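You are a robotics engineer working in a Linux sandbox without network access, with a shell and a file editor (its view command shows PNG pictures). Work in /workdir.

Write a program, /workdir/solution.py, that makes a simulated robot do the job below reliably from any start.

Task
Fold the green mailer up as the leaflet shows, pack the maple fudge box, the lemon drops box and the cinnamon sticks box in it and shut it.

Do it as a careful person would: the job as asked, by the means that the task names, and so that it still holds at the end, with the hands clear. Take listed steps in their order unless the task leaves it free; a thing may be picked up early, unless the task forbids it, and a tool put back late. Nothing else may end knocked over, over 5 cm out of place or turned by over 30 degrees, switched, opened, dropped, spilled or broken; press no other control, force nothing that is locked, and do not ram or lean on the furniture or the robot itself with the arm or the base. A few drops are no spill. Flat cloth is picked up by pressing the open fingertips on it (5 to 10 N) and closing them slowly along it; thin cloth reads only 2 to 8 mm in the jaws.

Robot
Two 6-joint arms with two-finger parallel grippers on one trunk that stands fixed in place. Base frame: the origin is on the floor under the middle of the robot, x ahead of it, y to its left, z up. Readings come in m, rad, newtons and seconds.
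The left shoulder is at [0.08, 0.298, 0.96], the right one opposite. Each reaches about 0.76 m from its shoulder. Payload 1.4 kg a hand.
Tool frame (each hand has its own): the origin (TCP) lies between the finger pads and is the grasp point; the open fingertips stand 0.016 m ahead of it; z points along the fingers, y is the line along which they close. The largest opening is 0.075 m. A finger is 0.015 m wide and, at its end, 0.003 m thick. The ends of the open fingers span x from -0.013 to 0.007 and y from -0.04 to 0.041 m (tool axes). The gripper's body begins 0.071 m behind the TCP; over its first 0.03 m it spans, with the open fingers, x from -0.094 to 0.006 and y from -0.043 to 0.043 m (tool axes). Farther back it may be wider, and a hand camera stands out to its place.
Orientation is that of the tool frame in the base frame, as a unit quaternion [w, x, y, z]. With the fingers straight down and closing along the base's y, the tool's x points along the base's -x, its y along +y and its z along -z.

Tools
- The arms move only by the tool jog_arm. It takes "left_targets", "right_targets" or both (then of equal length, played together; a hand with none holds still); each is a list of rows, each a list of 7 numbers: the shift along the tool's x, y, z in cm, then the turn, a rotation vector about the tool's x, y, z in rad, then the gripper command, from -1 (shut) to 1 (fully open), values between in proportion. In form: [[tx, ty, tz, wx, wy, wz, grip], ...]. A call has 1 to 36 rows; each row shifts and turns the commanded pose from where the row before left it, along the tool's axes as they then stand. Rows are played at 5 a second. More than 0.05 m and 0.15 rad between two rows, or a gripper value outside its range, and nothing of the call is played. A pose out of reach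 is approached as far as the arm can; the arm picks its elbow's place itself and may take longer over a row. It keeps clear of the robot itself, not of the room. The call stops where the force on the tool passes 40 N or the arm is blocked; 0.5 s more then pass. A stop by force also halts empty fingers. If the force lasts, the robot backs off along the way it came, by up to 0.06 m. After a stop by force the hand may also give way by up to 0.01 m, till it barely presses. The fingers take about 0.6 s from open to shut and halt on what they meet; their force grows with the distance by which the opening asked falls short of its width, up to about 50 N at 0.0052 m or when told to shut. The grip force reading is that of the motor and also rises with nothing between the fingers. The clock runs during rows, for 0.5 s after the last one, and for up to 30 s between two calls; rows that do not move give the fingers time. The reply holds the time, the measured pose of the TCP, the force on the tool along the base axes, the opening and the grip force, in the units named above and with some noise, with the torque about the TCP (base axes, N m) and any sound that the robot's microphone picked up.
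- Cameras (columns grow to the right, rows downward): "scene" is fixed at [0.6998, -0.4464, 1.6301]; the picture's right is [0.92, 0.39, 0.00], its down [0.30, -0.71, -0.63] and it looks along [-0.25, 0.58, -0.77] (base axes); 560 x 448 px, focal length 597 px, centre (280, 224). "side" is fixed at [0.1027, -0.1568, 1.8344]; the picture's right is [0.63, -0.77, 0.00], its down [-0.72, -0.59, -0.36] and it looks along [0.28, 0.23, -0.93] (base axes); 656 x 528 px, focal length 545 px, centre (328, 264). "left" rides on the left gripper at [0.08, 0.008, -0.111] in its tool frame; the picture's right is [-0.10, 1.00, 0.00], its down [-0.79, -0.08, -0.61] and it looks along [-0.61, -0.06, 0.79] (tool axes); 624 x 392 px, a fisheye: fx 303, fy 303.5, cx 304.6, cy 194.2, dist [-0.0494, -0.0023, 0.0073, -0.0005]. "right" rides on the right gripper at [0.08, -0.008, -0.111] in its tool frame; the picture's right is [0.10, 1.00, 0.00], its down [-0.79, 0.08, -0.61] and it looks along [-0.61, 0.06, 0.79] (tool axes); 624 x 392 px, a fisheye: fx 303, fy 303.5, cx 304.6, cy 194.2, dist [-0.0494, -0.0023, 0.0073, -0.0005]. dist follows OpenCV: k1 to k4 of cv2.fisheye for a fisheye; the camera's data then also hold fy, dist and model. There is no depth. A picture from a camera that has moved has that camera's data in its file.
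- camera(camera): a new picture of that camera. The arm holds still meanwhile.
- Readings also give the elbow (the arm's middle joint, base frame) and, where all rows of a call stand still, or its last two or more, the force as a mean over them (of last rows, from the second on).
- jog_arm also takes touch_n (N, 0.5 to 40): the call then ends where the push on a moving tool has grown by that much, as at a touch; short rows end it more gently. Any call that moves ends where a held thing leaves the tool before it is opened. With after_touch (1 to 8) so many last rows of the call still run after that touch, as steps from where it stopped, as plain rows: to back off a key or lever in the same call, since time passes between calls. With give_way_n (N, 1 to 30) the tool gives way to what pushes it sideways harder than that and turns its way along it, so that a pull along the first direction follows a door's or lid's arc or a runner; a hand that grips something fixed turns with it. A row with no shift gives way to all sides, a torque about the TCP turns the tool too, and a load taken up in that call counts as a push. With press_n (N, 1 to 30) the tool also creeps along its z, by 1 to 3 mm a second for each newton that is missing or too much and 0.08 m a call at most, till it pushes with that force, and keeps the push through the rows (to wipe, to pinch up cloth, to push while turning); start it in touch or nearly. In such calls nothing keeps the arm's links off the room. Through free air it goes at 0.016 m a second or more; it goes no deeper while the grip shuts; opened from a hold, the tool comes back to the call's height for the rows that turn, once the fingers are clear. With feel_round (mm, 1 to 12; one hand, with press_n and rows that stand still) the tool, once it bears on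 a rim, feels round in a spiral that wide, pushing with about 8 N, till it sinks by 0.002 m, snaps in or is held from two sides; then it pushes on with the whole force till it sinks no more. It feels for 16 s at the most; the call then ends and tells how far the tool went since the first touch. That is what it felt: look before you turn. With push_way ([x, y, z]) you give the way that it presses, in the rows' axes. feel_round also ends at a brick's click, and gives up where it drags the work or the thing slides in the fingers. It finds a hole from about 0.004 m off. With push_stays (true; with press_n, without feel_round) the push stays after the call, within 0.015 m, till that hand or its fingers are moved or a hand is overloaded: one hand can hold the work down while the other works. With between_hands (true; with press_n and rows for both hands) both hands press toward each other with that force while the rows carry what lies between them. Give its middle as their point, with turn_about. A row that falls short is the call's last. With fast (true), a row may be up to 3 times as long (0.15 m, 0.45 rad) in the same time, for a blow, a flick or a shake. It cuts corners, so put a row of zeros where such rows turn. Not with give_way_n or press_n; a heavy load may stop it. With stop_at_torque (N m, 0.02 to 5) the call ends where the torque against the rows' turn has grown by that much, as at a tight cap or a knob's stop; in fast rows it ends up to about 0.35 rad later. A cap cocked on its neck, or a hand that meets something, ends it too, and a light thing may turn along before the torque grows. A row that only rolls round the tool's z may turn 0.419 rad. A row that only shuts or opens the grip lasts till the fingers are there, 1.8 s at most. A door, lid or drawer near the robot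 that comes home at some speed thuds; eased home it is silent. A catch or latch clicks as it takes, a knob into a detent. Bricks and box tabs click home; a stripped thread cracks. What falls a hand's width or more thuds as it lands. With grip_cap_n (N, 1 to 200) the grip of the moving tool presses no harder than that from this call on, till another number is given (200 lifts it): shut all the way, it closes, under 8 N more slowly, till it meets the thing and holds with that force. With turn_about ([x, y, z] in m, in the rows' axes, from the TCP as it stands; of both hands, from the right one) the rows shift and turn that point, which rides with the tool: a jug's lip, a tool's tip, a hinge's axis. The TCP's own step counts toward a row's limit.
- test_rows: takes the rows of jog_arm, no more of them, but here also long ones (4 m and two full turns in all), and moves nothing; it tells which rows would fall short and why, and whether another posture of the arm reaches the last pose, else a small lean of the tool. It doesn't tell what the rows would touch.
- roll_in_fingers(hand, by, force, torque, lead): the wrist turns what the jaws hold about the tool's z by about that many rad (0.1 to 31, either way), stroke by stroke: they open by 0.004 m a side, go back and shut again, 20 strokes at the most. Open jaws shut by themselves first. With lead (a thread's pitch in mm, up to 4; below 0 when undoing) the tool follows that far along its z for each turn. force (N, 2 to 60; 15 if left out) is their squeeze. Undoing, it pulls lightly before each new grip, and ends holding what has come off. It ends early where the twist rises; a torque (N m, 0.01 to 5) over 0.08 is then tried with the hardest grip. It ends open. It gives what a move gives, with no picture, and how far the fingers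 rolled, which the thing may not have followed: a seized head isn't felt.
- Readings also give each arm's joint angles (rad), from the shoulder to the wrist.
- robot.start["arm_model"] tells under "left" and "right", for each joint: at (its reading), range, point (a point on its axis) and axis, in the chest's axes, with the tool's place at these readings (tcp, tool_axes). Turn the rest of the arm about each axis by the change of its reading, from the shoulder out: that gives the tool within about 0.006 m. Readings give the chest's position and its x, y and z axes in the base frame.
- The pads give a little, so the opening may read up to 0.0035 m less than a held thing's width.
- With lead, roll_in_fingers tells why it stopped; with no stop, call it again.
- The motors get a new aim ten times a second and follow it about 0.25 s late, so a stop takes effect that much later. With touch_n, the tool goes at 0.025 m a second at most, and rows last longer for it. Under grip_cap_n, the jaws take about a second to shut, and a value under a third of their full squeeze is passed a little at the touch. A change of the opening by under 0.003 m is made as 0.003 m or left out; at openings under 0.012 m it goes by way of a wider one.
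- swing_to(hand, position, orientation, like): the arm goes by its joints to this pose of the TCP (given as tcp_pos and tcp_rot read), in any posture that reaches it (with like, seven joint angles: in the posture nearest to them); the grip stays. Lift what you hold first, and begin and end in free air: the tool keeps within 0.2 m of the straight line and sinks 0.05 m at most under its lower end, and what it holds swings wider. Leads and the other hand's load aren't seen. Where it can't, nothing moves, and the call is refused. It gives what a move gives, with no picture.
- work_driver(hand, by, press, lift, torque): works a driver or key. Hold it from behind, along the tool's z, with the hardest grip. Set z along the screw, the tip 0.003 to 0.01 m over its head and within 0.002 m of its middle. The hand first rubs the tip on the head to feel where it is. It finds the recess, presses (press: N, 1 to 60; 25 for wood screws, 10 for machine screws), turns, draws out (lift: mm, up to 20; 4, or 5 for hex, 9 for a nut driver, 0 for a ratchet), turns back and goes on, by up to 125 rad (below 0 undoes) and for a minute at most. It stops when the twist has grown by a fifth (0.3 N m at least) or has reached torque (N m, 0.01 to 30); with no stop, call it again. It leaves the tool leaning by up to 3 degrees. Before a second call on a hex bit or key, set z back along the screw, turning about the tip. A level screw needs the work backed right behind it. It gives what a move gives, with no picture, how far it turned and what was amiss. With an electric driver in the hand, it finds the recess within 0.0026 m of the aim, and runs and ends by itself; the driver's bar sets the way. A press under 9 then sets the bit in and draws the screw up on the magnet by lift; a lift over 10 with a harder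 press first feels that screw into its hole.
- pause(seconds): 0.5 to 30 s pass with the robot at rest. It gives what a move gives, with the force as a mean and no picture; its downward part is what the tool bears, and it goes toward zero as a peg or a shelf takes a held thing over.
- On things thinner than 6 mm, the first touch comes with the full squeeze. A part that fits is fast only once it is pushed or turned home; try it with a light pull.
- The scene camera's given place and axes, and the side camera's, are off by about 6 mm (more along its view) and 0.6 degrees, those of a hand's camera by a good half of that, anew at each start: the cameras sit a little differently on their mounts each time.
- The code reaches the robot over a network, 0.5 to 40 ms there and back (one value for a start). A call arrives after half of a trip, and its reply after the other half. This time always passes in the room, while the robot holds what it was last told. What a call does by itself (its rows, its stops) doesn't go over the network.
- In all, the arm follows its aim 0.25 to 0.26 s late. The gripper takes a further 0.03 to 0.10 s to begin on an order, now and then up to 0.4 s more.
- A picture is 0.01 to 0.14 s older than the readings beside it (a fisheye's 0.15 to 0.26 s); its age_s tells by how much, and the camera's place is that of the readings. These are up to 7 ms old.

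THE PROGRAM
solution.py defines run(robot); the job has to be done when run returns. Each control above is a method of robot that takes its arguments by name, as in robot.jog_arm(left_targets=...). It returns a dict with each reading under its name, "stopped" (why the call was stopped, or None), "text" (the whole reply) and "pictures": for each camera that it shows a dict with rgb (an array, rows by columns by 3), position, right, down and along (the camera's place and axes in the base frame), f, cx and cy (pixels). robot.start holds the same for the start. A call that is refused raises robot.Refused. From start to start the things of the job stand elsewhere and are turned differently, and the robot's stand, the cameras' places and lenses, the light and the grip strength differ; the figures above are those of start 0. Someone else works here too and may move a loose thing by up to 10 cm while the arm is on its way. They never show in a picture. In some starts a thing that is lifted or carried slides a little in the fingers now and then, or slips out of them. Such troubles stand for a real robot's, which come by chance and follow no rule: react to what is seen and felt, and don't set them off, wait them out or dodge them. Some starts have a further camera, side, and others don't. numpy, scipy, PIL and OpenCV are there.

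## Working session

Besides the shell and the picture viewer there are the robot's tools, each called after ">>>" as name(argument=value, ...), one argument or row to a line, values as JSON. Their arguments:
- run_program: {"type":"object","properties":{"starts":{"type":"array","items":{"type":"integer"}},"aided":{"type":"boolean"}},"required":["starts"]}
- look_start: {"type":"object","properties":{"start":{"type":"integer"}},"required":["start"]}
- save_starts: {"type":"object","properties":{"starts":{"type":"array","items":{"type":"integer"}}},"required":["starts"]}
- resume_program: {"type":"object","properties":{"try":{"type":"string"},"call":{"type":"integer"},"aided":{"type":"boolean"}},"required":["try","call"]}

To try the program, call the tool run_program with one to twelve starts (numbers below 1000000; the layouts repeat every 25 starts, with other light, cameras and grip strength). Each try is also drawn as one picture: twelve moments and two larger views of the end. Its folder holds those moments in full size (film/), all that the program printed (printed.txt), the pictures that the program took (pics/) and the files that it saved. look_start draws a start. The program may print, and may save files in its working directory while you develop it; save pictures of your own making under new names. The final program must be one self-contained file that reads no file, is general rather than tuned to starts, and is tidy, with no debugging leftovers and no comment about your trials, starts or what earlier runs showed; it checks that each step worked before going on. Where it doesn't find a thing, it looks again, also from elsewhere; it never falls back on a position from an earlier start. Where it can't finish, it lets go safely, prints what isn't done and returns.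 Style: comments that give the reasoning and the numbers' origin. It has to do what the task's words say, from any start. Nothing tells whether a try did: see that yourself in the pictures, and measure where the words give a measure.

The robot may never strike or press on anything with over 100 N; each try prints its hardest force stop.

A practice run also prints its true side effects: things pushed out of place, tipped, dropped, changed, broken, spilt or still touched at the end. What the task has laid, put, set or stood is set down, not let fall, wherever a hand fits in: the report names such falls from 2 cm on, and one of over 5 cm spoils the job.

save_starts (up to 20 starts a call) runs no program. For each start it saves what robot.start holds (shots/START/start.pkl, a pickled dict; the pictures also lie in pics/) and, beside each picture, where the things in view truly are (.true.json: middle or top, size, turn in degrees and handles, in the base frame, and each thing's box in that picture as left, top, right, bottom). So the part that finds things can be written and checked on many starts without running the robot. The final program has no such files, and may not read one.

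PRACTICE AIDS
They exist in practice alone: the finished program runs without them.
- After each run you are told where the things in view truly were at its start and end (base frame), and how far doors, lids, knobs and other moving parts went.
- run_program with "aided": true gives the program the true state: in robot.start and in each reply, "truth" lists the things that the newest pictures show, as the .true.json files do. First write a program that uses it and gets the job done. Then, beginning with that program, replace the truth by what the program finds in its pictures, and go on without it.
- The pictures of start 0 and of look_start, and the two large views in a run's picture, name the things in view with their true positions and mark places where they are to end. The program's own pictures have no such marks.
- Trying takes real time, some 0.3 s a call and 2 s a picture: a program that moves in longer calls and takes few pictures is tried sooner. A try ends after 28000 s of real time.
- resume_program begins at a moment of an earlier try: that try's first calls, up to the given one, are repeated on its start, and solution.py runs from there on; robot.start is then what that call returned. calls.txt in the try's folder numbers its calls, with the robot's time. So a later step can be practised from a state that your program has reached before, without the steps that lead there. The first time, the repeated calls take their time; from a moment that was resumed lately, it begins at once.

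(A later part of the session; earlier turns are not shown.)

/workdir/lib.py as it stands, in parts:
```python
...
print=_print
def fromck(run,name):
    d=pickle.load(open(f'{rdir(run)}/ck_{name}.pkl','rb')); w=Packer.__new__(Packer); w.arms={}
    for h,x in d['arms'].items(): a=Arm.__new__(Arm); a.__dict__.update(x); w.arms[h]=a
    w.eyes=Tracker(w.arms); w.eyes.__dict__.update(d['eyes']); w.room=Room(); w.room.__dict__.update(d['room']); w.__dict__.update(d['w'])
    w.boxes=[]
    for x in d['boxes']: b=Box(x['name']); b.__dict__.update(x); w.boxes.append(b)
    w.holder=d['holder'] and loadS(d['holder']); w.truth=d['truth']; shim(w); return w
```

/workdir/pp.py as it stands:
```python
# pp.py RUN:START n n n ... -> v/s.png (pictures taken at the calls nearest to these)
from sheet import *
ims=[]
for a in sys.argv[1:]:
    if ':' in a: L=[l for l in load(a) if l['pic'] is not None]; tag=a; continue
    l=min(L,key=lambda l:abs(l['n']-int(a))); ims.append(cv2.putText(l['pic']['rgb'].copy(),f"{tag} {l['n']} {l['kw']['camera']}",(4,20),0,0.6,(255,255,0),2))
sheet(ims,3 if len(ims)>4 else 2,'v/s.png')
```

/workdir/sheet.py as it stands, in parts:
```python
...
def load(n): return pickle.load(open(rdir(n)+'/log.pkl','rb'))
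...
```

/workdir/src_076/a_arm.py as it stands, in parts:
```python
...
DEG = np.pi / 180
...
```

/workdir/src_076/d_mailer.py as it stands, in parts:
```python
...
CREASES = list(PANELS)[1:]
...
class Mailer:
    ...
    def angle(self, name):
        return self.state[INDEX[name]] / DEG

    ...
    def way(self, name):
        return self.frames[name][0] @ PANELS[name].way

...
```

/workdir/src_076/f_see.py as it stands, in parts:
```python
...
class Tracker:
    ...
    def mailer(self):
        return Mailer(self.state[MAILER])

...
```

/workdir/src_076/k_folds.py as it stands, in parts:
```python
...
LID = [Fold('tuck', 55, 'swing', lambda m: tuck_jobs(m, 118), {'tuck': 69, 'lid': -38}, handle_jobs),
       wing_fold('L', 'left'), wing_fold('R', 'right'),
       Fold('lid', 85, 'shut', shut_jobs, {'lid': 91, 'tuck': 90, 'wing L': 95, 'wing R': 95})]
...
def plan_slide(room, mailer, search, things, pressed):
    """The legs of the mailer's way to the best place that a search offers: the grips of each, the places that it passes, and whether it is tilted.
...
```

```bash
cd /workdir; ls runs/076_start60 | head -30; cat runs/076_start60/printed.txt | tail; tail -5 runs/076_start60/calls.txt | cut -c1-200; cat src/k_folds.py
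```

```text
calls.txt
ck_A.pkl
ck_A0.pkl
ck_A1.pkl
ck_A2.pkl
ck_A3.pkl
ck_A4.pkl
ck_A5.pkl
ck_A6.pkl
ck_A7.pkl
ck_A8.pkl
ck_A9.pkl
ck_Ar.pkl
ck_B.pkl
ck_B0.pkl
ck_B1.pkl
ck_B2.pkl
ck_Br.pkl
ck_C.pkl
ck_C0.pkl
ck_C1.pkl
ck_C2.pkl
ck_D.pkl
ck_F.pkl
ck_F0.pkl
ck_F1.pkl
ck_F2.pkl
ck_Fr.pkl
ck_calib.pkl
ck_survey.pkl
While packing the lemon drops box: a finger has come down on it.
While packing the lemon drops box: it is not where it was.
While packing the cinnamon sticks box: the left arm has not arrived.
While moving the mailer: the mailer is not where it was.
1045 1405.1 s camera
1046 1405.1 s camera
1047 1406.2 s pause
1048 1406.2 s camera
1049 1421.5 s pause


# --------------------------------------------------- the folds, in their order
class Fold:
    """The work on one crease: its strokes, how they are played, the angles that they leave and the least that will do."""

    def __init__(self, name, least, act, jobs, result, holds=None, hands=HANDS, locks=False, easing=0):
        self.name, self.least, self.act, self.jobs = name, least, act, jobs
        self.result, self.holds, self.hands, self.locks = result, holds, hands, locks
        self.easing = easing    # degrees less will do with each try: pictures tell an angle no better than that

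    def done(self, mailer, tries):
        return mailer.angle(self.name) >= self.least - self.easing * tries


def strip_holds(m):
    return hold_jobs(m, -1) + hold_jobs(m, 1)


def strip_pinch(side):
    strip = [f'{part} {side}' for part in ('inner', 'top', 'outer')]
    return Fold(strip[0], 12, 'pinch', lambda m: pinch_jobs(m, strip[0], [(SIDES[side] * 171.5, 0)], (*strip, 'table')), {strip[0]: 22})


def both_ears(wall, angle):
    return {f'{wall} ear {side}': angle for side in SIDES}


def ear_folds(side, holds, hand):
    return [Fold(name, 78, 'push', lambda m, name=name: ear_jobs(m, name, 152), {name: 87}, holds, [hand])
            for name in (f'back ear {side}', f'front ear {side}')]


def strip_fold(side, holds, hand):
    result = {f'outer {side}': 90, f'top {side}': 79, f'inner {side}': 101, f'front ear {side}': 90, f'back ear {side}': 90, 'front': 89, 'back': 89}
    return Fold(f'outer {side}', 85, 'roll_strip', lambda m: strip_jobs(m, side), result, holds, [hand], locks=True)


def wing_fold(side, hand):
    """Under 92 degrees, a wing comes down on top of the side wall."""
    return Fold('wing ' + side, 92, 'push', lambda m: wing_jobs(m, side, 158), {'wing ' + side: 98}, handle_jobs, [hand])


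BESIDE_FRONT = ('front ear L', 'front ear R', 'outer L', 'outer R', 'floor', 'front', 'table')
BESIDE_BACK = ('back ear L', 'back ear R', 'wing L', 'wing R', 'outer L', 'outer R', 'back', 'table')
# A wall is first raised by an ear: there, both fingertips find an edge.
FRONT = [Fold('front', 12, 'pinch_ear', lambda m: pinch_jobs(m, 'front', [(-105, -55), (105, -55)], BESIDE_FRONT), {'front': 20}),
         Fold('front', 55, 'raise_front', lambda m: pinch_jobs(m, 'front', [(x, -57.5) for x in (-70, -30, 30, 70)], BESIDE_FRONT, True), {'front': 73}),
         strip_pinch('R')]
# The strips' ends are pinched up early, while nothing stands in the hand's way; the right one then also
# clears the boxes' board. Where a wall is folded nearly flat, its ears meet the side strips and are bent back.
WALLS = [strip_pinch('L'),
         Fold('back', 12, 'pinch_ear', lambda m: pinch_jobs(m, 'back', [(-108, 55), (108, 55)], BESIDE_BACK), {'back': 19}),
         Fold('back', 50, 'swing', lambda m: back_jobs(m, 128), {'back': 66, 'lid': 0}, strip_holds),
         Fold('back', 84, 'swing_over', lambda m: lid_jobs(m, 154), {'back': 91, 'lid': -31, **both_ears('back', -39)}, strip_holds, ['left']),
         Fold('front', 84, 'push_over', lambda m: front_jobs(m, 155), {'front': 93, **both_ears('front', -37)}, strip_holds, ['left']),
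         *ear_folds('L', strip_holds, 'left'),
         *(Fold(wall, 86, 'nudge', lambda m, wall=wall: nudge_jobs(m, wall), {wall: 91}, strip_holds, ['left'], easing=1.5) for wall in ('back', 'front')),
         strip_fold('L', strip_holds, 'left')]
RIGHT_SIDE = [*ear_folds('R', side_wall_jobs, 'right'), strip_fold('R', side_wall_jobs, 'right')]
# The tuck flap is only half folded: its spring is what holds the lid shut.
LID = [Fold('tuck', 55, 'swing', lambda m: tuck_jobs(m, 118), {'tuck': 69, 'lid': -38}, handle_jobs),
       wing_fold('L', 'left'), wing_fold('R', 'right'),
       Fold('lid', 85, 'shut', shut_jobs, {'lid': 91, 'tuck': 90, 'wing L': 95, 'wing R': 95})]


# ---------------------------------------------------------- where to work
GRAZE = 0.006    # the room's blocks are this much larger than the things, so a way may cut into them that far


class Ways:
    """The mailer's cheapest ways to all places of a grid round it; the closer a way passes anything, the more it costs."""

    def __init__(self, room, mailer, handles, turning, tilted):
        half = np.array([26, 26, 30 * turning])
        self.cells = np.indices(2 * half + 1).reshape(3, -1).T - half
        self.places, self.start = mailer.place + self.cells * [0.01, 0.01, 4 * DEG], len(self.cells) // 2
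        middles, (gap, level) = self.places[:, :2], np.full((2, len(self.cells)), -9.0)
        reach = cdist(middles, [base[:2] for base in BASE.values()]).min(1)
        near = (reach < 0.5) & (middles[:, 0] > 0.19) & (np.linalg.norm(middles - room.cleared[:2], axis=1) < 0.26)
        near &= np.abs(self.places[:, 2] + np.pi / 3) < max(1.3, abs(mailer.yaw + np.pi / 3) + 0.01)    # the lid stays on the far side
        near |= np.abs(self.cells[:, :2]).max(1) < 11 * (not near[self.start])    # someone may have pushed it out of these bounds
        for part in np.array_split(np.flatnonzero(near), 20):
            level[part] = room.fits(mailer, self.places[part])
            gap[part] = room.fits(mailer, self.places[part], True) if tilted else level[part]
        if handles:    # close to the trunk, no hand has room at a wall; that hardly depends on y
            row, held = near & (self.cells[:, 1] == 0) & (middles[:, 0] < 0.36), np.ones(len(gap), bool)
            held[row] = np.max([job.rank(Room(room.heed), hand, self.places[row]).max(1) for job in handles for hand in HANDS], 0) > -1
            gap[~held.reshape(2 * half + 1).all(1, keepdims=True).repeat(2 * half[1] + 1, 1).ravel()] = -9
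        free = gap > min(-GRAZE, gap[self.start] - 0.002)
        nodes, toll = np.flatnonzero(free), 1 + (np.maximum(0.024 - gap, 0) / 0.005) ** 2    # pictures place things within some 0.01 m
        steps = np.array(list(itertools.product((-1, 0, 1), repeat=3)))
        cells = self.cells[nodes, None] + steps
        a, b = np.repeat(nodes, len(steps)), np.ravel_multi_index((cells + half).reshape(-1, 3).T, 2 * half + 1, mode='clip')
        length = 0.01 * np.linalg.norm(self.cells[a] - self.cells[b], axis=1)
        graph = csr_matrix(((length * (toll[a] + toll[b]) / 2)[free[b]], (a[free[b]], b[free[b]])), (len(gap),) * 2)
        self.cost, self.before = dijkstra(graph, indices=self.start, return_predecessors=True)
        self.restful = np.isfinite(self.cost) & (level > min(0.004, level[self.start] - 0.001))

    def ends(self, strides):
        """Some of the places at which the mailer may stand, and what it costs to go there, as metres of spare room."""
        ends = np.flatnonzero(self.restful & np.all(self.cells % strides == 0, 1))
        return self.places[ends], 0.01 * self.cost[ends] + 0.002 * (ends != self.start)

    def to(self, place):
        nodes = [np.abs(self.places - place).sum(1).argmin()]
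        while nodes[-1] != self.start:
            nodes.append(self.before[nodes[-1]])
        way = self.places[nodes[::-1]]
        for _ in range(3):    # rounds off the grid's corners
            way[1:-1] += (way[:-2] + way[2:] - 2 * way[1:-1]) / 4
        return way


def top_rank(room, jobs, hand, places):
    return np.max([job.rank(room, hand, places, care=0.6).max(1, initial=-1) for job in jobs], 0)


def folding_places(room, mailer, ways, folds):
    """Places at which all these folds can be made, each with its cost, the roomiest first."""
    places, cost = ways.ends(2 if ways.cells[:, 2].any() else 1)
    if mailer.flat():    # the walls are folded with the lid away from the robot, so it had better turn that way at once
        cost += 0.01 * np.abs(places[:, 2] + np.pi / 2)
    shape, tasks = mailer.placed(), []
    for fold in folds:
        tasks.append((fold.jobs(shape), fold.holds and fold.holds(shape), fold.hands))
        shape = shape.bent(fold.result)
    for jobs, _, hands in sorted(tasks, key=lambda task: sum(job.spare.size * len(job.steps) for job in task[0])):
        score = np.max([top_rank(room, jobs, hand, places) for hand in hands], 0)
        places, cost = (a[score > -1] for a in (places, cost - score))
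    for k in np.argsort(cost)[:40]:
        if all(best_pair(room, jobs, holds, places[k], hands)[1] for jobs, holds, hands in tasks if holds):
            yield cost[k], places[k]


def packing_places(room, mailer, ways, boxes):
    """Places at which the boxes still outside can be packed, with as few as can be put down on the way."""
    places, cost = ways.ends([4, 4, 5])
    transfers = [Transfer(mailer, box, level) for level, box in enumerate(boxes) if not box.packed]
    found = []
    for place, price in zip(places[np.argsort(cost)], np.sort(cost)):
        if len(found) > 5 and price > min(total for total, _ in found):
            break
        for transfer in transfers[::-1]:
            price += transfer.price(room, mailer.placed(place))
            if price > 1:
                break
        else:
            found.append((price, place))
    for price, place in sorted(found, key=lambda pair: pair[0]):
        if all(transfer.plan(room, mailer.placed(place)) for transfer in transfers):
            yield price, place


def in_one_hand(room, jobs, way):
    """Grips that follow a way one after the other, each as far as it can."""
    ranks, legs, at = [(job, hand, job.rank(room, hand, way)) for job in jobs for hand in HANDS], [], 0
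    while at < len(way) - 1:
        end, score, k, job, hand = max(((at + (worst > -1).sum(), worst[worst > -1].min(initial=1), k, job, hand) for job, hand, rank in ranks
                                        for k, worst in enumerate(np.minimum.accumulate(rank[at:]).T)), key=lambda found: found[:2])
        if end < at + 2:
            return None
        legs.append(([Stroke(job, hand, k, score, way[at])], way[at + 1:end]))
        at = end - 1
    return legs


def in_both_hands(room, jobs, way):
    """Card that one hand presses on the table does not turn along with it; two hands far apart do turn it."""
    def best(job, hand, part, rest=None):
        rank = job.rank(room, hand, part[::-2], rest).min(0)
        return Stroke(job, hand, rank.argmax(), rank.max(), part[0])
    if np.ptp(way[:, 2]) < DEG:
        return in_one_hand(room, jobs, way)
    for count in sorted({len(way), min(len(way), 12), min(len(way), 6)})[::-1]:
        part, pairs = way[:count], []
        for first in (best(job, 'right', part) for job in jobs):
            if first.score > -1:
                rest = first.bulk(part[::3])
                for job in jobs:
                    lever = np.linalg.norm(job.steps[-1].point - first.steps[-1].point)
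                    if lever > 0.18 and (second := best(job, 'left', part, rest)).score > -1:
                        pairs.append((min(first.score, second.score) + 0.01 * lever, [first, second]))
        if pairs:
            later = in_both_hands(room, jobs, way[count - 1:])
            return None if later is None else [(max(pairs, key=lambda pair: pair[0])[1], part[1:]), *later]
    return None


def plan_slide(room, mailer, search, things, pressed):
    """The legs of the mailer's way to the best place that a search offers: the grips of each, the places that it passes, and whether it is tilted.

    Turning the blank with both hands, or tilting it, has to gain some room to be worth the trouble."""
    def offers(handles, turning, tilted, trouble):
        jobs = [job for job in handles(mailer.placed()) if len(job.kept)]
        ways = Ways(room, mailer, [] if pressed else jobs, turning, tilted)
        for cost, place in itertools.islice(search(room, mailer, ways, things), 12):
            yield cost + trouble, ways.to(place), jobs, tilted
    kinds = [(drag_jobs, False, False, 0), (drag_jobs, True, False, 0.008)] if pressed else [(handle_jobs, True, False, 0)]
    if not pressed and mailer.angle('back') < 30:
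        kinds.append((front_wall_jobs, True, True, 0.01))
    for _, way, jobs, tilted in heapq.merge(*(offers(*kind) for kind in kinds), key=lambda offer: offer[0]):
        if len(way) == 1:
            return []
        legs = jobs and (in_both_hands if pressed else in_one_hand)(room, jobs, way)
        if legs:
            return [(strokes, part, tilted and room.fits(mailer, part).min() < ROOMY) for strokes, part in legs]
    return None
```

```bash
cd /workdir; tail -22 runs/076_start60/calls.txt | cut -c1-100; ls runs/076_start60 | tail -8; grep -n "heed\|called" src/[a-w]_*.py | cut -c1-200; ls -la runs/076_start60/pics | tail -8; cat src/i_pack.py
```

```text
1028 1375.0 s camera
1029 1377.0 s jog_arm
1030 1378.0 s pause
1031 1378.0 s camera
1032 1378.0 s camera
1033 1378.0 s camera
1034 1395.9 s pause
1035 1400.3 s jog_arm
1036 1401.3 s pause
1037 1401.3 s camera
1038 1401.4 s camera
1039 1401.5 s camera
1040 1401.9 s camera
1041 1402.0 s camera
1042 1403.0 s pause
1043 1403.0 s camera
1044 1405.1 s jog_arm
1045 1405.1 s camera
1046 1405.1 s camera
1047 1406.2 s pause
1048 1406.2 s camera
1049 1421.5 s pause
ck_Fr.pkl
ck_calib.pkl
ck_survey.pkl
film
film.png
pics
printed.txt
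solution.py
src/b_move.py:72:        """Adds what the joints fell short by to their aim: called often, this stiffens the arm up to a limit."""
src/b_move.py:108:        self.arms, self.called = {hand: Arm(hand, robot.start) for hand in HANDS}, time.monotonic()
src/b_move.py:115:        self.called = time.monotonic()
src/b_move.py:126:        if time.monotonic() - self.called > 20:
src/b_move.py:178:        self.called = time.monotonic()
src/e_plan.py:45:    def __init__(self, heed=lambda: None):
src/e_plan.py:46:        self.heed = heed    # called now and then during long searches
src/e_plan.py:80:        self.heed()
src/k_folds.py:88:            held[row] = np.max([job.rank(Room(room.heed), hand, self.places[row]).max(1) for job in handles for hand in HANDS], 0) > -1
-rw-r--r-- 1 agent agent    195 Jan  1  1970 993_side.json
-rw-r--r-- 1 agent agent 415829 Jan  1  1970 993_side.png
-rw-r--r-- 1 agent agent    276 Jan  1  1970 995_left.json
-rw-r--r-- 1 agent agent 353560 Jan  1  1970 995_left.png
-rw-r--r-- 1 agent agent    278 Jan  1  1970 998_left.json
-rw-r--r-- 1 agent agent 360673 Jan  1  1970 998_left.png
-rw-r--r-- 1 agent agent    198 Jan  1  1970 999_scene.json
-rw-r--r-- 1 agent agent 412392 Jan  1  1970 999_scene.png


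# ----------------------------------------------------------------- packing
# The three boxes, in the task's order (length, width, m). They only fit as a stack.
BOXES = {'maple fudge': (0.115, 0.052, 47), 'lemon drops': (0.100, 0.054, 80), 'cinnamon sticks': (0.108, 0.045, 7)}
BOX_HEIGHT = 0.016
STACK_AT = np.array([0, -0.002, 0])    # a little to the front, so that the hand clears the lid
GRIP_HEIGHT = 0.006    # of the fingertips over a box's underside; any lower, and the hand meets the mailer's walls
TABLE_FRICTION, DRAG_PRESS = 0.45, 7    # card on the table, measured by dragging; a lighter press (N) is lost in the joints' friction


def box_grips():
    """Grips across a box's width, as orientations, tool points (the middle of its underside) and costs."""
    options, along = family(Y, range(-60, 61, 5), [0]), np.array([0, -12, 12, -22, 22, -32, 32]) / 1000
    options, along = np.repeat(options, len(along), 0), np.tile(along, len(options))
    lowest = finger_points(0 * options[:, 0], options, 0)[..., 2].min(-1)
    tcp = along[:, None] * X + (GRIP_HEIGHT - lowest)[:, None] * Z
    return options, -np.einsum('nji,nj->ni', options, tcp), 0.1 * np.abs(along) + 0.00004 * from_upright(options)


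GRIPS = box_grips()


class Box:
    def __init__(self, name):
        self.name, (self.length, self.width, self.hue) = name, BOXES[name]
        self.place, self.bottom, self.packed = None, None, False
        self.half = np.array([self.length, self.width, 0]) / 2
        self.points = np.array([self.half * [x, y, 0] + z * Z for x in (-1, -0.5, 0, 0.5, 1) for y in (-1, 1) for z in (0, BOX_HEIGHT)])

    def block(self):
        return np.r_[self.place[:2], self.bottom], axes_of(self.place), -self.half, self.half + BOX_HEIGHT * Z


def set_job(bottom):
    """Taking a box from a level top, or putting it there."""
    low = Step(bottom * Z, FULL_OPEN, None, ('table',))
    return Job([low.but(point=low.point + 0.05 * Z), low], *GRIPS)


def stack_job(m, box, level):
    low = Step(STACK_AT + (TABLE + CARD + level * BOX_HEIGHT) * Z, box.width + 0.006 + 0.004 * level, m, ('front', 'back', 'floor', 'table'))
    return Job([low.but(point=STACK_AT + (TABLE + 0.095) * Z), low.but(point=STACK_AT + (TABLE + 0.06) * Z), low], *GRIPS)


def plan_freeing(room, mailer, box):
    """A box that no grip can get at may be drawn clear under pressing fingertips: gives that stroke and the shifts along its way."""
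    around, options = room.with_mailer(mailer).without(box.name), family(X, range(-30, 31, 10), [0])
    top = Step((box.bottom + BOX_HEIGHT) * Z, 0.04, None, force=-DRAG_PRESS * Z)
    press = Job([top.but(point=top.point + 0.06 * Z, force=0 * Z), top], options, SHUT_TIP + lowest_corner(options), 0.00005 * from_upright(options))
    shifts = 0.015 * np.array(list(itertools.product(range(-5, 6), range(-5, 6), [0])))
    ways = box.place + shifts[:, None] * np.linspace(0, 1, 9)[:, None]
    gap = (around.without('board') if box.bottom > TABLE else around).gap(to_room(ways[..., None, :], box.points + box.bottom * Z)).min(-1)
    origin, axes, low, high = room.blocks['board']
    middles = ways[:, -1] * [1, 1, 0] + TABLE * Z
    borne = (high - np.abs((middles - origin) @ axes))[:, :2].min(1) if box.bottom > TABLE else room.inland(middles)
    rank = np.max([set_job(box.bottom).rank(around, hand, ways[:, -1]).max(1) for hand in HANDS], 0)
    gain = rank + np.minimum(gap[:, -1], 0.028) - 0.1 * np.linalg.norm(shifts, axis=1)    # the open jaws reach 0.022 m beyond a box
    stay = len(shifts) // 2
    good = (gain > gain[stay] + 0.005) & (gap.min(1) > min(gap[stay, 0] - 0.001, 0.005)) & (borne > min(0.03, borne[stay] - 0.001))
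    for way in ways[good][np.argsort(-gain[good])]:
        for hand in HANDS:
            score = press.rank(around, hand, way).min(0)
            if score.max() > -1:
                return Stroke(press, hand, score.argmax(), score.max(), box.place), way - box.place
    return None


def grip_stroke(job, hand, grip, score, place):
    return Stroke(job, hand, np.flatnonzero(job.kept == grip)[0], score, place)


class Transfer:
    """A box's way into the mailer: in one grip if that suits both ends, else by a spot on the table where such a grip can take it again."""

    def __init__(self, mailer, box, level):
        self.box, self.ends = box, np.array([box.place, box.place + np.pi * Z])
        self.fetch, self.stack, self.table = set_job(box.bottom), stack_job(mailer.placed(), box, level), set_job(TABLE)

    def price(self, room, mailer):
        """Ranks the grips at both ends, and gives what speaks against this place of the mailer."""
        self.around = room.with_mailer(mailer).without(self.box.name)
        self.fetching = {hand: offered_ranks(self.fetch, self.around, hand, self.ends) for hand in HANDS}
        self.stacking = {hand: offered_ranks(self.stack, room.without(self.box.name), hand, mailer.place) for hand in HANDS}
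        self.direct = max((both.max(), hand, *np.unravel_index(both.argmax(), both.shape))
                          for hand in HANDS for both in [np.minimum(self.fetching[hand], self.stacking[hand])])
        fetch, stack = (max(ranks.max() for ranks in by_hand.values()) for by_hand in (self.fetching, self.stacking))
        return ROOMY - max(self.direct[0], min(fetch, stack) - 0.006 if stack > 0 else -1)

    def plan(self, room, mailer):
        """The strokes that take the box and put it down, and whether it is then packed."""
        if self.price(room, mailer) > 1:
            return None
        score, hand, end, grip = self.direct
        if score > -0.002:
            return grip_stroke(self.fetch, hand, grip, score, self.ends[end]), grip_stroke(self.stack, hand, grip, score, mailer.place), True
        enough = min(0.001, max(ranks.max() for ranks in self.fetching.values()) - 0.002)
        for spot in self.around.free_spots(self.box):
            if min(np.linalg.norm(spot[:2] - base[:2]) for base in BASE.values()) > 0.5:    # the reach of an upright hand
                continue
            both = np.array([spot, spot + np.pi * Z])
            there = {hand: offered_ranks(self.table, self.around, hand, both) for hand in HANDS}
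            if max(np.minimum(there[hand], self.stacking[hand]).max() for hand in HANDS) < 0:
                continue
            for hand in HANDS:
                scores = np.minimum(self.fetching[hand][:, None], there[hand])
                if scores.max() > enough:
                    end, way, grip = np.unravel_index(scores.argmax(), scores.shape)
                    return (grip_stroke(self.fetch, hand, grip, scores.max(), self.ends[end]),
                            grip_stroke(self.table, hand, grip, scores.max(), both[way]), False)
        return None
```

View /workdir/runs/076_start60/film.png

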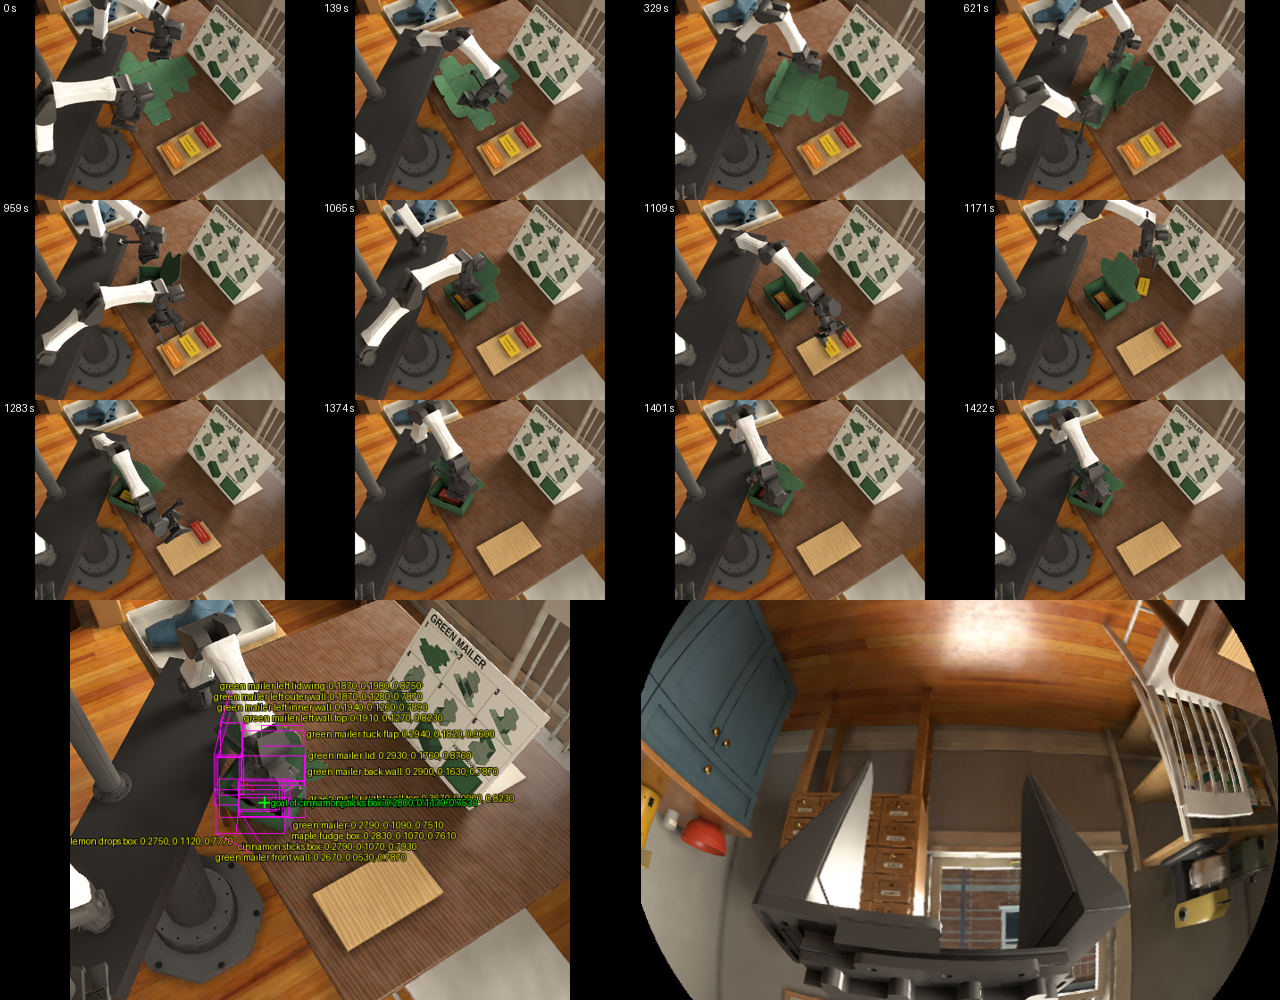

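```bash
cd /workdir; cat lib.py; sed -n 100,129p src/b_move.py; sed -n 40,215p src/e_plan.py
```

```text
import glob as _g
for _f in sorted(_g.glob('/workdir/src/[a-w]_*.py'))+['/workdir/src/dbg.py']: exec(compile(open(_f).read(),_f,'exec'))
from tt import truth,start
from sheet import load,sheet,rdir
def overlay(view,M,k=2):
    im=cv2.resize(view.data['rgb'],None,fx=k,fy=k,interpolation=cv2.INTER_CUBIC); e=Edges(view,M)
    o,fd=e.find(view,np.full(len(e.far),3.0))
    for u,f,g in zip(e.pixels,e.kind,fd): cv2.circle(im,(int((u[0]+.5)*k),int((u[1]+.5)*k)),2 if g else 3,[(255,0,255),(255,255,0),(0,255,255)][f] if g else (255,0,0),-1)
    return im
_JI=Job.__init__
def _ji(self,steps,options,tips,*a,**k):
    self.all=(options,np.broadcast_to(tips,(len(options),3))); _JI(self,steps,options,tips,*a,**k)
Job.__init__=_ji
def why(job,n=3):
    O,T=job.all; S=np.array([hand_room(*s.pose(O,T),s.opening,s.mailer,s.touch) for s in job.steps]); print('best per step',(S.max(1)*1000).round(0))
    for k in np.argsort(-S.min(0))[:n]:
        print(' z',O[k][:,2].round(2),'x',O[k][:,0].round(2),(S[:,k]*1000).round(0))
        s=job.steps[S[:,k].argmin()]; p,R=s.pose(O[k],T[k]); c=p+HAND_BALLS[:,:3]@R.T; f=finger_points(p,R,s.opening)
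        out={}
        for nme in PANELS:
            a=(s.mailer.gap(c,[nme])-HAND_BALLS[:,3]); b=min(s.mailer.gap(f,[nme]).min(),finger_gap((s.mailer.rims([nme])-p)@R,s.opening).min())
            if a.min()<0.008: out[nme+' ball%d'%a.argmin()]=round(a.min()*1000)
            if b<0.004: out[nme]=round(b*1000)
        print('   ',out,'table',round((f[:,2].min()-TABLE)*1000),round(((c[:,2]-HAND_BALLS[:,3]).min()-TABLE)*1000))
def reach(job,r,hand,P,n=2,rest=None):
    "per step: joint room (rad) and clearance (mm) of the best options"
    Q=np.array([inverse(hand,*to_room(P,p,R)) for p,R in job.poses]); J=joint_room(Q)
    C=np.array([r.clearance(hand,q,s.opening,rest,s.mailer,P) for q,s in zip(Q,job.steps)])
    for k in np.argsort(-C.min(0))[:n]:
        i=C[:,k].argmin(); print(hand,'z',job.options[k][:,2].round(2),'x',job.options[k][:,0].round(2),(C[:,k]*1000).round(0),'q',Q[i,k].round(2))
print=_print

def fromck(run,name):
    d=pickle.load(open(f'{rdir(run)}/ck_{name}.pkl','rb')); w=Packer.__new__(Packer); w.arms={}
    for h,x in d['arms'].items(): a=Arm.__new__(Arm); a.__dict__.update(x); w.arms[h]=a
    w.eyes=Tracker(w.arms); w.eyes.__dict__.update(d['eyes']); w.room=Room(); w.room.__dict__.update(d['room']); w.__dict__.update(d['w'])
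    w.boxes=[]
    for x in d['boxes']: b=Box(x['name']); b.__dict__.update(x); w.boxes.append(b)
    w.holder=d['holder'] and loadS(d['holder']); w.truth=d['truth']; shim(w); return w
        opening = open0 if opening is None else opening
        shares = np.arange(1, len(poses) + 1) / len(poses)
        return [(*pose, open0 + (opening - open0) * (k if evenly else 1), f0 + (force - f0) * k) for k, pose in zip(shares, poses)]


class Body:
    def __init__(self, robot):
        self.robot, self.reply, self.clicks, self.stopped = robot, robot.start, 0, None
        self.arms, self.called = {hand: Arm(hand, robot.start) for hand in HANDS}, time.monotonic()

    def call(self, control, **arguments):
        try:
            self.reply = getattr(self.robot, control)(**arguments)
        except self.robot.Refused as reason:
            raise Failed(f'{control} was refused ({reason})') from reason
        self.called = time.monotonic()
        self.clicks += str(self.reply.get('heard')).count('click')
        for arm in self.arms.values():
            arm.read(self.reply)
        return self.reply

    def wait(self, seconds):
        self.call('pause', seconds=seconds)

    def keep_in_touch(self):
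        """The robot is not left without a call for long while the program thinks."""
        if time.monotonic() - self.called > 20:
            self.wait(0.5)

    def play(self, paths, **options):


class Room:
    """Everything but the mailer that an arm has to keep clear of."""

    def __init__(self, heed=lambda: None):
        self.heed = heed    # called now and then during long searches
        self.blocks = {}    # things on the table: origin, axes, low corner, high corner
        self.edges = []    # of the table: a point, and the way onto the table
        self.cleared = None    # where the flat blank lay at first: nothing else stands there

    def set_edges(self, edges):
        """Beside the table, there may be things that are somewhat higher than its top."""
        self.edges = edges
        for side, (point, way) in zip(SIDES, edges[1:]):
            self.blocks[side] = point - 0.025 * way, np.c_[way, np.cross(Z, way), Z], np.array([-0.5, -1, -0.5]), np.array([0, 1, 0.065])

    def with_mailer(self, mailer):
        """The room with the folded-up tray and each panel of its lid as further blocks, as wide as a far-reaching hand strays."""
        room = copy.copy(self)
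        room.blocks = {**self.blocks, 'tray': (mailer.origin, mailer.axes, -TRAY * [1, 1, 0], TRAY)}
        for name in SUBTREE['lid']:
            (R, t), corners = mailer.frames[name], PANELS[name].corners
            room.blocks[name] = t, R, corners.min(0) - 0.013, corners.max(0) + 0.013
        return room

    def without(self, name):
        room = copy.copy(self)
        room.blocks = {key: block for key, block in self.blocks.items() if key != name}
        return room

    def free_spots(self, box):
        """Places on the table where a box can be put aside, the nearest to it first."""
        grid = np.array(list(itertools.product(np.arange(-0.21, 0.22, 0.03), np.arange(-0.12, 0.28, 0.03), [0])))
        spots = np.array([[x, y, yaw * DEG] for x, y, _ in to_room(self.cleared, grid) for yaw in range(-90, 90, 30)])
        points = to_room(spots[:, None], box.points + TABLE * Z)
        spots = spots[(self.gap(points).min(1) > 0.03) & (self.inland(points).min(1) > 0.02)]
        return spots[np.argsort(np.linalg.norm(spots[:, :2] - box.place[:2], axis=1), kind='stable')]

    def gap(self, points, guard=0.0, steep=1.0):
        self.heed()
        gaps = [box_gap(points, low, high) - guard for low, high in TRUNK] + [box_gap(points, *PLATE, steep=steep)]
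        gaps += [box_gap(points, low, high, origin, axes, steep) for origin, axes, low, high in self.blocks.values()]
        return np.min(gaps, 0)

    def least_gap(self, places, points, steep=1.0):
        """The least gap of some points of the mailer at each place; a tenth of them tell where all are needed."""
        gap = self.gap(to_room(places[:, None], points[::10]), 0, steep).min(-1, initial=1)
        near = (gap > -0.02) & (gap < 0.06)
        gap[near] = self.gap(to_room(places[near, None], points), 0, steep).min(-1, initial=1)
        return gap

    def inland(self, points):
        """How far points lie from the table's edges."""
        return np.min([(points - point) @ way for point, way in self.edges] + [np.ones(points.shape[:-1])], 0)

    def fits(self, mailer, places, tilted=False):
        """The mailer's gap to everything else at each place, or less where its floor is near the table's edge.

        Heights count fourfold: card that slides a little too low over a thing sweeps it along all the way."""
        rims = mailer.placed().rims()[::2]
        rims[:, 2] += tilted * np.maximum(0, (rims - [-0.2, -0.057, 0]) @ [TILT, -TILT / 2, 0])    # the left strip and the lid still drag
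        return np.minimum(self.least_gap(places, rims, 4), 0.008 + self.inland(to_room(places[:, None], PANELS['floor'].corners)).min(-1))

    def clearance(self, hand, q, opening, rest=None, mailer=None, place=np.zeros(3), guard=0.018, table=TABLE):
        """Spare room (m) of each joint vector. The mailer counts for the links only: hand_room has the hand."""
        p, R, _, _ = forward(hand, q)
        centres, radii = arm_balls(hand, q)
        tips = hand_corners(p, R, opening)
        points, size = np.concatenate([centres, tips], -2), np.r_[radii + 0.004, np.zeros(tips.shape[-2])]
        gap = self.gap(points, guard) - size
        gap[..., len(radii) - 2:len(radii)] = 1    # the upper arm stands on its mount
        spare = [0.12 * (joint_room(q) - 0.03), (centres[..., 2] - radii).min(-1) - table - 0.004, gap.min(-1)]
        if rest is not None:
            gaps = cdist(points.reshape(-1, 3), rest[0]) - rest[1]
            spare.append((gaps.min(-1).reshape(gap.shape) - size).min(-1) - 0.018)
        if mailer is not None:
            links = slice(len(HAND_BALLS), None)
            local = (centres[:, links] - (place * [1, 1, 0])[..., None, :]) @ axes_of(place)
            spare.append((mailer.gap(local, PANELS) - radii[links]).min(-1) - 0.006)
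        return np.min(spare, 0)


def arm_bulk(hand, q, opening):
    """An arm as an obstacle for the other one."""
    centres, radii = arm_balls(hand, q)
    p, R, _, _ = forward(hand, q)
    fins = np.array([[x, s * (opening * 500 + y), z] for s in (1, -1)
                     for x, y, z in ((-2, 2, 8), (-6, 4, -10), (-8, 6, -30), (-30, 6, -30), (-8, 10, -55), (-45, 10, -55), (-80, 10, -60))])
    return np.vstack([centres, p + fins @ R.T / 1000]), np.r_[radii, [0.008, 0.012, 0.015, 0.015, 0.018, 0.018, 0.018] * 2]


def apart(a, b):
    """The gap between two sets of balls."""
    return (cdist(a[0], b[0]) - a[1][:, None] - b[1]).min()


def spread(along, most, rolls=24, step=10):
    """Tool orientations whose fingers point within so many degrees of a direction."""
    first = tool_axes(along, np.cross(along, [0.6, 0.48, 0.64]))
    out = []
    for lean in np.arange(0, most + 1, step) * DEG:
        for way in np.linspace(0, 2 * np.pi, max(1, round(2 * np.pi * np.sin(lean) / (step * DEG))), endpoint=False):
            out.append(first @ turn(lean * np.array([np.cos(way), np.sin(way), 0])))
    spins = np.array([turn(2 * np.pi * k / rolls * Z) for k in range(rolls)])
    return (np.array(out)[:, None] @ spins).reshape(-1, 3, 3)


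def family(close, leans, tilts, along=-Z):
    """Orientations that close along a direction, either way round: leant about it, then tilted toward it."""
    side = unit(np.cross(close, along))
    return np.array([turn(side * tilt * DEG) @ turn(close * lean * DEG) @ tool_axes(along, way * close)
                     for way in (1, -1) for lean in leans for tilt in tilts])


def axes_of(place):
    c, s = np.cos(place[..., 2, None]), np.sin(place[..., 2, None])
    return np.stack([c * X + s * Y, c * Y - s * X, Z + 0 * c], -1)


def to_room(place, p, R=None):
    """From the frame of something that stands at x, y and yaw to the base frame."""
    place = np.asarray(place, float)
    axes = axes_of(place)
    p = (axes @ p[..., None])[..., 0] + place * [1, 1, 0]
    return p if R is None else (p, axes @ R)


class Step:
    """One waypoint of a stroke: where a point of the tool is to be, for an orientation yet to be chosen.

    A tool point's y counts in half openings, so that it rides on a finger. With against, the
    fingers stand back from the point as far as their shape needs to just touch that panel.
    """

    def __init__(self, point, opening, mailer, touch=(), against=None, swing=np.eye(3),
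                 force=0 * Z, torque=0 * Z, shut=False, back=0.0, aside=0 * Z):
        self.point, self.opening, self.mailer, self.touch, self.against = point, opening, mailer, touch, against
        self.swing, self.force, self.torque, self.shut, self.back, self.aside = swing, force, torque, shut, back, aside

    def but(self, **changes):
        return Step(**{**vars(self), **changes})

    def pose(self, R, tip):
        R = self.swing @ R
        p = self.point - (R @ (tip * [1, self.opening / 2, 1])[..., None])[..., 0]
        if self.against is None:
            return p - self.back * R[..., 2] + self.aside, R
        panel, axes, origin = self.against
        away = unit(np.maximum(-axes[:, 2], [-1, -1, 0]) + 1e-6 * axes @ panel.way)
        walls, limits = np.vstack([panel.normals, -Z]), np.r_[panel.limits, CARD / 2]
        rate, shift = walls @ (away @ axes) + 1e-9, 0
        for side in (1, -1) if self.opening < 0.005 else (tip[..., 1, None, None],):
            points = p[..., None, :] + (FINGER_EDGES + self.opening / 2 * Y) * (X + side * Y + Z) @ np.swapaxes(R, -1, -2)
            ends = (limits - (points - origin) @ axes @ walls.T) / rate
            leave, enter = ends[..., rate > 0].min(-1), ends[..., rate < 0].max(-1, initial=-1)
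            shift = np.maximum(shift, np.where(enter < leave, leave, 0).max(-1))
        return p + shift[..., None] * away - self.back * R[..., 2] + self.aside, R


class Job:
    """A stroke in the mailer's own frame, with those hand orientations that fit the mailer's shape."""

    def __init__(self, steps, options, tips, cost=0, tip_first=()):
        tips, cost = np.broadcast_to(tips, (len(options), 3)), cost + np.zeros(len(options))
        for step in tip_first:    # here the fingertip itself should push, not the finger's side
            p, R = step.pose(options, tips)
            cost = cost + 0.5 * np.linalg.norm(p + (R @ (tips * [1, step.opening / 2, 1])[..., None])[..., 0] - step.point, axis=1)
        alive, spare = np.flatnonzero(cost < 0.012), np.full(len(options), ROOMY)
        for step in steps[::-1]:
            if len(alive):
                spare[alive] = np.minimum(spare[alive], hand_room(*step.pose(options[alive], tips[alive]), step.opening, step.mailer, step.touch))
                alive = alive[spare[alive] > -0.003]
        alive = alive[spare[alive] > min(0, spare[alive].max(initial=-1) - 0.002)]    # if none is clear of the card, it may be grazed
        self.kept, self.offered = alive, len(options)
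        self.steps, self.options, self.tips, self.cost, self.spare = steps, options[alive], tips[alive], cost[alive], spare[alive]
```

```bash
cd /workdir; sed -n 215,355p src/e_plan.py; cat > t62.py <<'E'
from lib import *
import resource
w=fromck('76:60','D'); print(w.mailer.place,w.mailer.yaw/DEG,{n:round(w.mailer.angle(n)) for n in CREASES})
last=[time.time(),0]
def heed():
    t=time.time(); last[1]=max(last[1],t-last[0]); last[0]=t
w.room.heed=heed
t=time.time(); legs=plan_slide(w.room,w.mailer,folding_places,LID,False); print(time.time()-t,last[1],resource.getrusage(0).ru_maxrss/1e3,[([s.hand for s in S],way[-1].round(3)) for S,way,_ in legs or []])
E
OMP_NUM_THREADS=1 python t62.py; python pp.py 76:60 1031 1037 1038 1043 1045 1048 2>&1 | tail -2
```

```text
        self.steps, self.options, self.tips, self.cost, self.spare = steps, options[alive], tips[alive], cost[alive], spare[alive]
        self.poses = [step.pose(self.options, self.tips) for step in steps]

    def swept(self):
        """Points 0.008 m apart on the way of the card's moving edges."""
        states = [step.mailer.state for step in self.steps if step.mailer]
        way = [state for a, b in zip(states, states[1:]) for state in np.linspace(a, b, 2 + int(np.abs(b - a).max() / 0.08))]
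        rims = np.array([Mailer(state).rims() for state in way] or [np.zeros((0, 3))])
        points = rims[:, np.linalg.norm(rims - rims[0], axis=2).max(0) > 0.01].reshape(-1, 3)
        return points[np.unique(np.round(points / 0.008), axis=0, return_index=True)[1]]

    def rank(self, room, hand, places, rest=None, care=0.0):
        """For each place of the mailer and each orientation: the spare room less the cost, or -1 where it does not fit.

        With care, the arm's room counts for more than that of the fingers, which is the same at all places."""
        shape = places.shape[:-1] + self.spare.shape
        at, k = (index.ravel() for index in np.indices((places.size // 3, len(self.spare))))
        places, spare, score = places.reshape(-1, 3)[at], np.full(len(k), ROOMY), np.full(len(k), -1.0)
        alive = np.arange(len(k))
        for thorough, (step, (p, R)) in itertools.product((False, True), list(zip(self.steps, self.poses))):
            if len(alive):
                q = inverse(hand, *to_room(places[alive], p[k[alive]], R[k[alive]]))
                left = 0.12 * (joint_room(q) - 0.03)
                if thorough:
                    left = room.clearance(hand, q, step.opening, rest, step.mailer, places[alive], 0.02)
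                if thorough and step.force.any():    # a push is asked for as a pose beyond the true one, and the trunk's guard goes by that
                    aim = np.clip(q + step.force[2] * jacobian(hand, q)[:, 2] / STIFFNESS, Q_LOW + 0.2, Q_HIGH - 0.2)
                    left = np.minimum(left, Room().clearance(hand, aim, step.opening, guard=0.02, table=0))
                if step.force.any():    # fingers press only where the table is
                    for side in (-0.5, 0.5):
                        tip = step.point + side * step.opening * R[k[alive], :, 1] * (self.tips[k[alive], 1:2] == 0)
                        left = np.minimum(left, room.inland(to_room(places[alive], tip)) - 0.008)
                spare[alive] = np.minimum(spare[alive], left)
                alive = alive[spare[alive] > 0]
        _, first, same = np.unique(at[alive], return_index=True, return_inverse=True)
        spare[alive] = np.minimum(spare[alive], room.least_gap(places[alive[first]], self.swept)[same] - 0.004)
        alive = alive[spare[alive] > 0]
        score[alive] = np.minimum(spare[alive], self.spare[k[alive]]) - self.cost[k[alive]] - care * (ROOMY - spare[alive])
        return score.reshape(shape)


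def offered_ranks(job, room, hand, places):
    """A job's ranks in the order of the orientations that it was offered."""
    score = np.full(places.shape[:-1] + (job.offered,), -1.0)
    score[..., job.kept] = job.rank(room, hand, places)
    return score


class Stroke:
    """A job, with the hand and the orientation chosen for it."""

    def __init__(self, job, hand, k, score, place):
        self.job, self.hand, self.score, self.place = job, hand, score, place
        self.steps, self.R, self.tip = job.steps, job.options[k], job.tips[k]
        self.shift = np.zeros(3)    # corrects for where the arm was found to be
        self.press = PINCH_PRESS    # the most that a pinch may press with

    def pose(self, step):
        return to_room(self.place, *step.pose(self.R, self.tip))

    def joints(self, step):
        return inverse(self.hand, *self.pose(step))

    def bulk(self, places=None):
        """What the other arm has to keep clear of meanwhile, also where the stroke takes the mailer along."""
        card = to_room(self.place, self.job.swept[::5])
        parts = [arm_bulk(self.hand, inverse(self.hand, *to_room(place, *step.pose(self.R, self.tip))), step.opening)
                 for place in ([self.place] if places is None else places) for step in self.steps] + [(card, np.full(len(card), -0.012))]
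        return np.vstack([centres for centres, _ in parts]), np.concatenate([radii for _, radii in parts])


def best_strokes(room, jobs, hand, place, rest=None, count=1):
    found = []
    for job in jobs:
        score = job.rank(room, hand, place, rest)
        found += [Stroke(job, hand, k, score[k], place) for k in np.argsort(-score)[:count] if score[k] > -1]
    return sorted(found, key=lambda stroke: -stroke.score)[:count]


def best_pair(room, jobs, holds, place, hands=HANDS, tries=4):
    """The best stroke for a working hand and, if holds are given, for the hand that holds the mailer meanwhile."""
    best = (-1, None, None)
    for hand in hands:
        for work in best_strokes(room, jobs, hand, place, None, tries if holds else 1):
            if work.score <= best[0]:
                break
            for hold in best_strokes(room, holds, other(hand), place, work.bulk()) if holds else [None]:
                score = min(work.score, hold.score if hold else 1)
                if score > best[0]:
                    best = score, work, hold
    return best


PARK = {'left': np.array([0.9, -0.25, 1.65, 1.3, 0, 0]), 'right': np.array([-0.9, -0.25, 1.65, 1.3, 0, 0])}


def route(room, hand, start, goal, opening, mailer, rest, load=None):
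    """A way between two postures through free air, as joint vectors; by other postures where the straight one is blocked."""
    def leg(a, b, step=0.05):
        n = max(1, int(np.ceil(np.abs((b - a) * [1.2, 1.2, 1, 0.8, 0.8, 0.6]).max() / step)))
        return a + (b - a) * np.arange(1, n + 1)[:, None] / n

    def spare(q):
        p, R, _, _ = forward(hand, q)
        gaps = [room.clearance(hand, q, opening, rest, mailer), hand_room(p, R, opening, mailer)]
        if load is not None:
            points = p[:, None] + load @ np.swapaxes(R, -1, -2)
            gaps += [gap.min(-1) - 0.005 for gap in (room.gap(points), mailer.gap(points, PANELS), points[..., 2] - TABLE)]
        return np.min(gaps, 0)
    ends = spare(np.array([start, goal]))

    def clear(a, b):
        q = leg(a, b, 0.03)
        # near its two ends a way may be as tight as they are
        need = np.minimum(0.018, np.min([e - 0.003 + 0.04 * np.abs(q - x).max(1) for e, x in zip(ends, (start, goal))], 0))
        return np.all(spare(q[::5]) > need[::5]) and np.all(spare(q) > need)
    if clear(start, goal):
        return leg(start, goal, 0.075)
    rng = np.random.default_rng(0)
    trees = [{(): start}, {(): goal}]
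    for k in range(1500):
        grow, meet = trees[k % 2], trees[1 - k % 2]
        base = start + (goal - start) * rng.uniform(-0.1, 1.1)
        lift = np.array([0, -1, -0.1, 0.5, 0, 0]) * rng.uniform(0, 0.9)
        q = np.clip(base + lift + rng.normal(0, min(0.5, 0.12 + k / 500), 6), Q_LOW + 0.2, Q_HIGH - 0.2)
        key = min(grow, key=lambda n: np.abs(grow[n] - q).sum())
        q = grow[key] + (q - grow[key]) * min(1, rng.uniform(0.3, 1.5) / np.abs(q - grow[key]).max())
        if not clear(grow[key], q):
            continue
        key += (k,)
        grow[key] = q
        near = min(meet, key=lambda n: np.abs(meet[n] - q).sum())
        if clear(q, meet[near]):
            way = [grow[key[:i]] for i in range(len(key) + 1)] + [meet[near[:i]] for i in range(len(near), -1, -1)]
            way, short = way[::-1] if k % 2 else way, [start]
            while len(way) > 1:
                way = way[next(i for i in range(len(way) - 1, 0, -1) if i == 1 or clear(way[0], way[i])):]
                short.append(way[0])
            return np.vstack([leg(a, b, 0.075) for a, b in zip(short, short[1:])])
    raise Failed(f'no free way for the {hand} arm')
[0.2789 0.1097 -0.2402] -13.762758154790154 {'front': 89, 'back': 95, 'lid': -25, 'tuck': 0, 'front ear L': 82, 'back ear L': 90, 'wing L': 4, 'outer L': 92, 'top L': 79, 'inner L': 102, 'front ear R': 90, 'back ear R': 90, 'wing R': -2, 'outer R': 88, 'top R': 79, 'inner R': 101}
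22.87390947341919 1.2397007942199707 332.64 [(['left'], array([0.319, 0.15, -1.636]))]
                                    ~~~~^^^^^^^^^^^^^^^^^^^^^^^^^
FileNotFoundError: [Errno 2] No such file or directory: '/workdir/runs/076_start60/log.pkl'
```

```bash
cd /workdir; ls runs/076_start60/pics | grep png | sort -n | tail -22 | tr '\n' ' '; python - <<'E'
import cv2,numpy as np,glob
D='runs/076_start60/pics/'
fs=[f for n in (1028,1031,1037,1038,1039,1043,1045,1046,1048) for f in glob.glob(D+f'{n}_*.png')]
ims=[cv2.resize(cv2.imread(f),(520,360)) for f in fs]
for im,f in zip(ims,fs): cv2.putText(im,f.split('/')[-1],(5,20),0,.6,(255,255,255),2)
while len(ims)%3: ims.append(ims[0]*0)
cv2.imwrite('v/s.png',np.vstack([np.hstack(ims[i:i+3]) for i in range(0,len(ims),3)]))
E
```

```text
1035_side.png 1038_left.png 1039_scene.png 1040_side.png 1058_left.png 1059_scene.png 1060_side.png 1072_scene.png 1073_side.png 1075_left.png 1078_left.png 1079_scene.png 1080_side.png 1084_left.png 1085_scene.png 1086_side.png 1087_scene.png 1088_side.png 1090_left.png 1092_scene.png 1093_side.png 1095_left.png 
```

View /workdir/v/s.png

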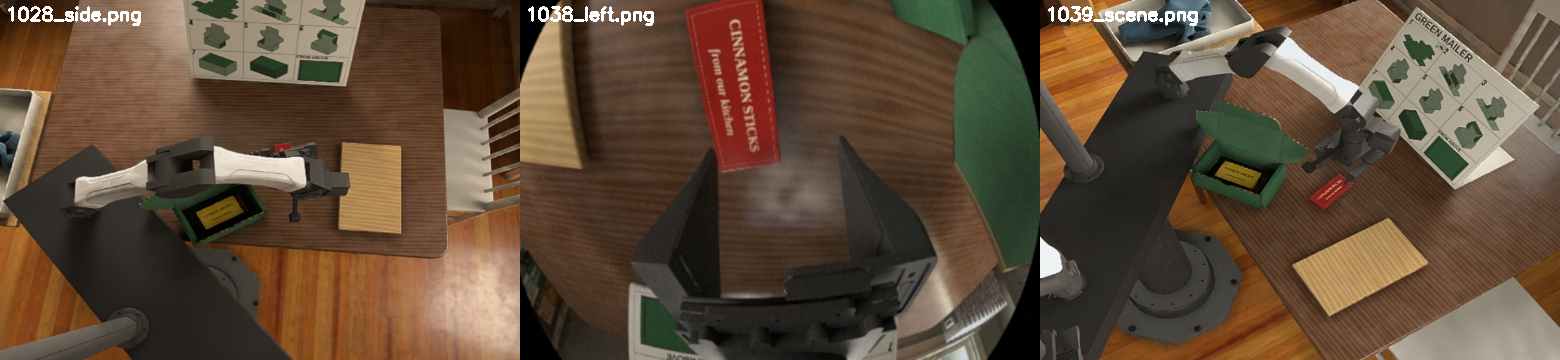

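```bash
cd /workdir; python - <<'E'
import cv2,numpy as np,glob
D='runs/076_start60/pics/'
fs=[f for n in (1075,1078,1084,1085,1086,1090,1092,1093,1095) for f in glob.glob(D+f'{n}_*.png')]
ims=[cv2.resize(cv2.imread(f),(500,340)) for f in fs]
for im,f in zip(ims,fs): cv2.putText(im,f.split('/')[-1],(5,20),0,.6,(255,255,255),2)
while len(ims)%3: ims.append(ims[0]*0)
cv2.imwrite('v/s.png',np.vstack([np.hstack(ims[i:i+3]) for i in range(0,len(ims),3)]))
E
python -c "
import pickle
from lib import *
for n in ('C','C0','C1','C2','D'):
    d=pickle.load(open('runs/076_start60/ck_%s.pkl'%n,'rb')); print(n,d['n'],d['w']['clock'])
"; wc -l runs/076_start60/calls.txt runs/076_start62/calls.txt;  ls runs/076_start62/pics | sort -n | tail -1
```

```text
C 725 951.5
C0 760 1014.6
C1 802 1069.2
C2 909 1216.7
D 1033 1378.0
 1049 runs/076_start60/calls.txt
 1246 runs/076_start62/calls.txt
 2295 total
1291_left.png
```

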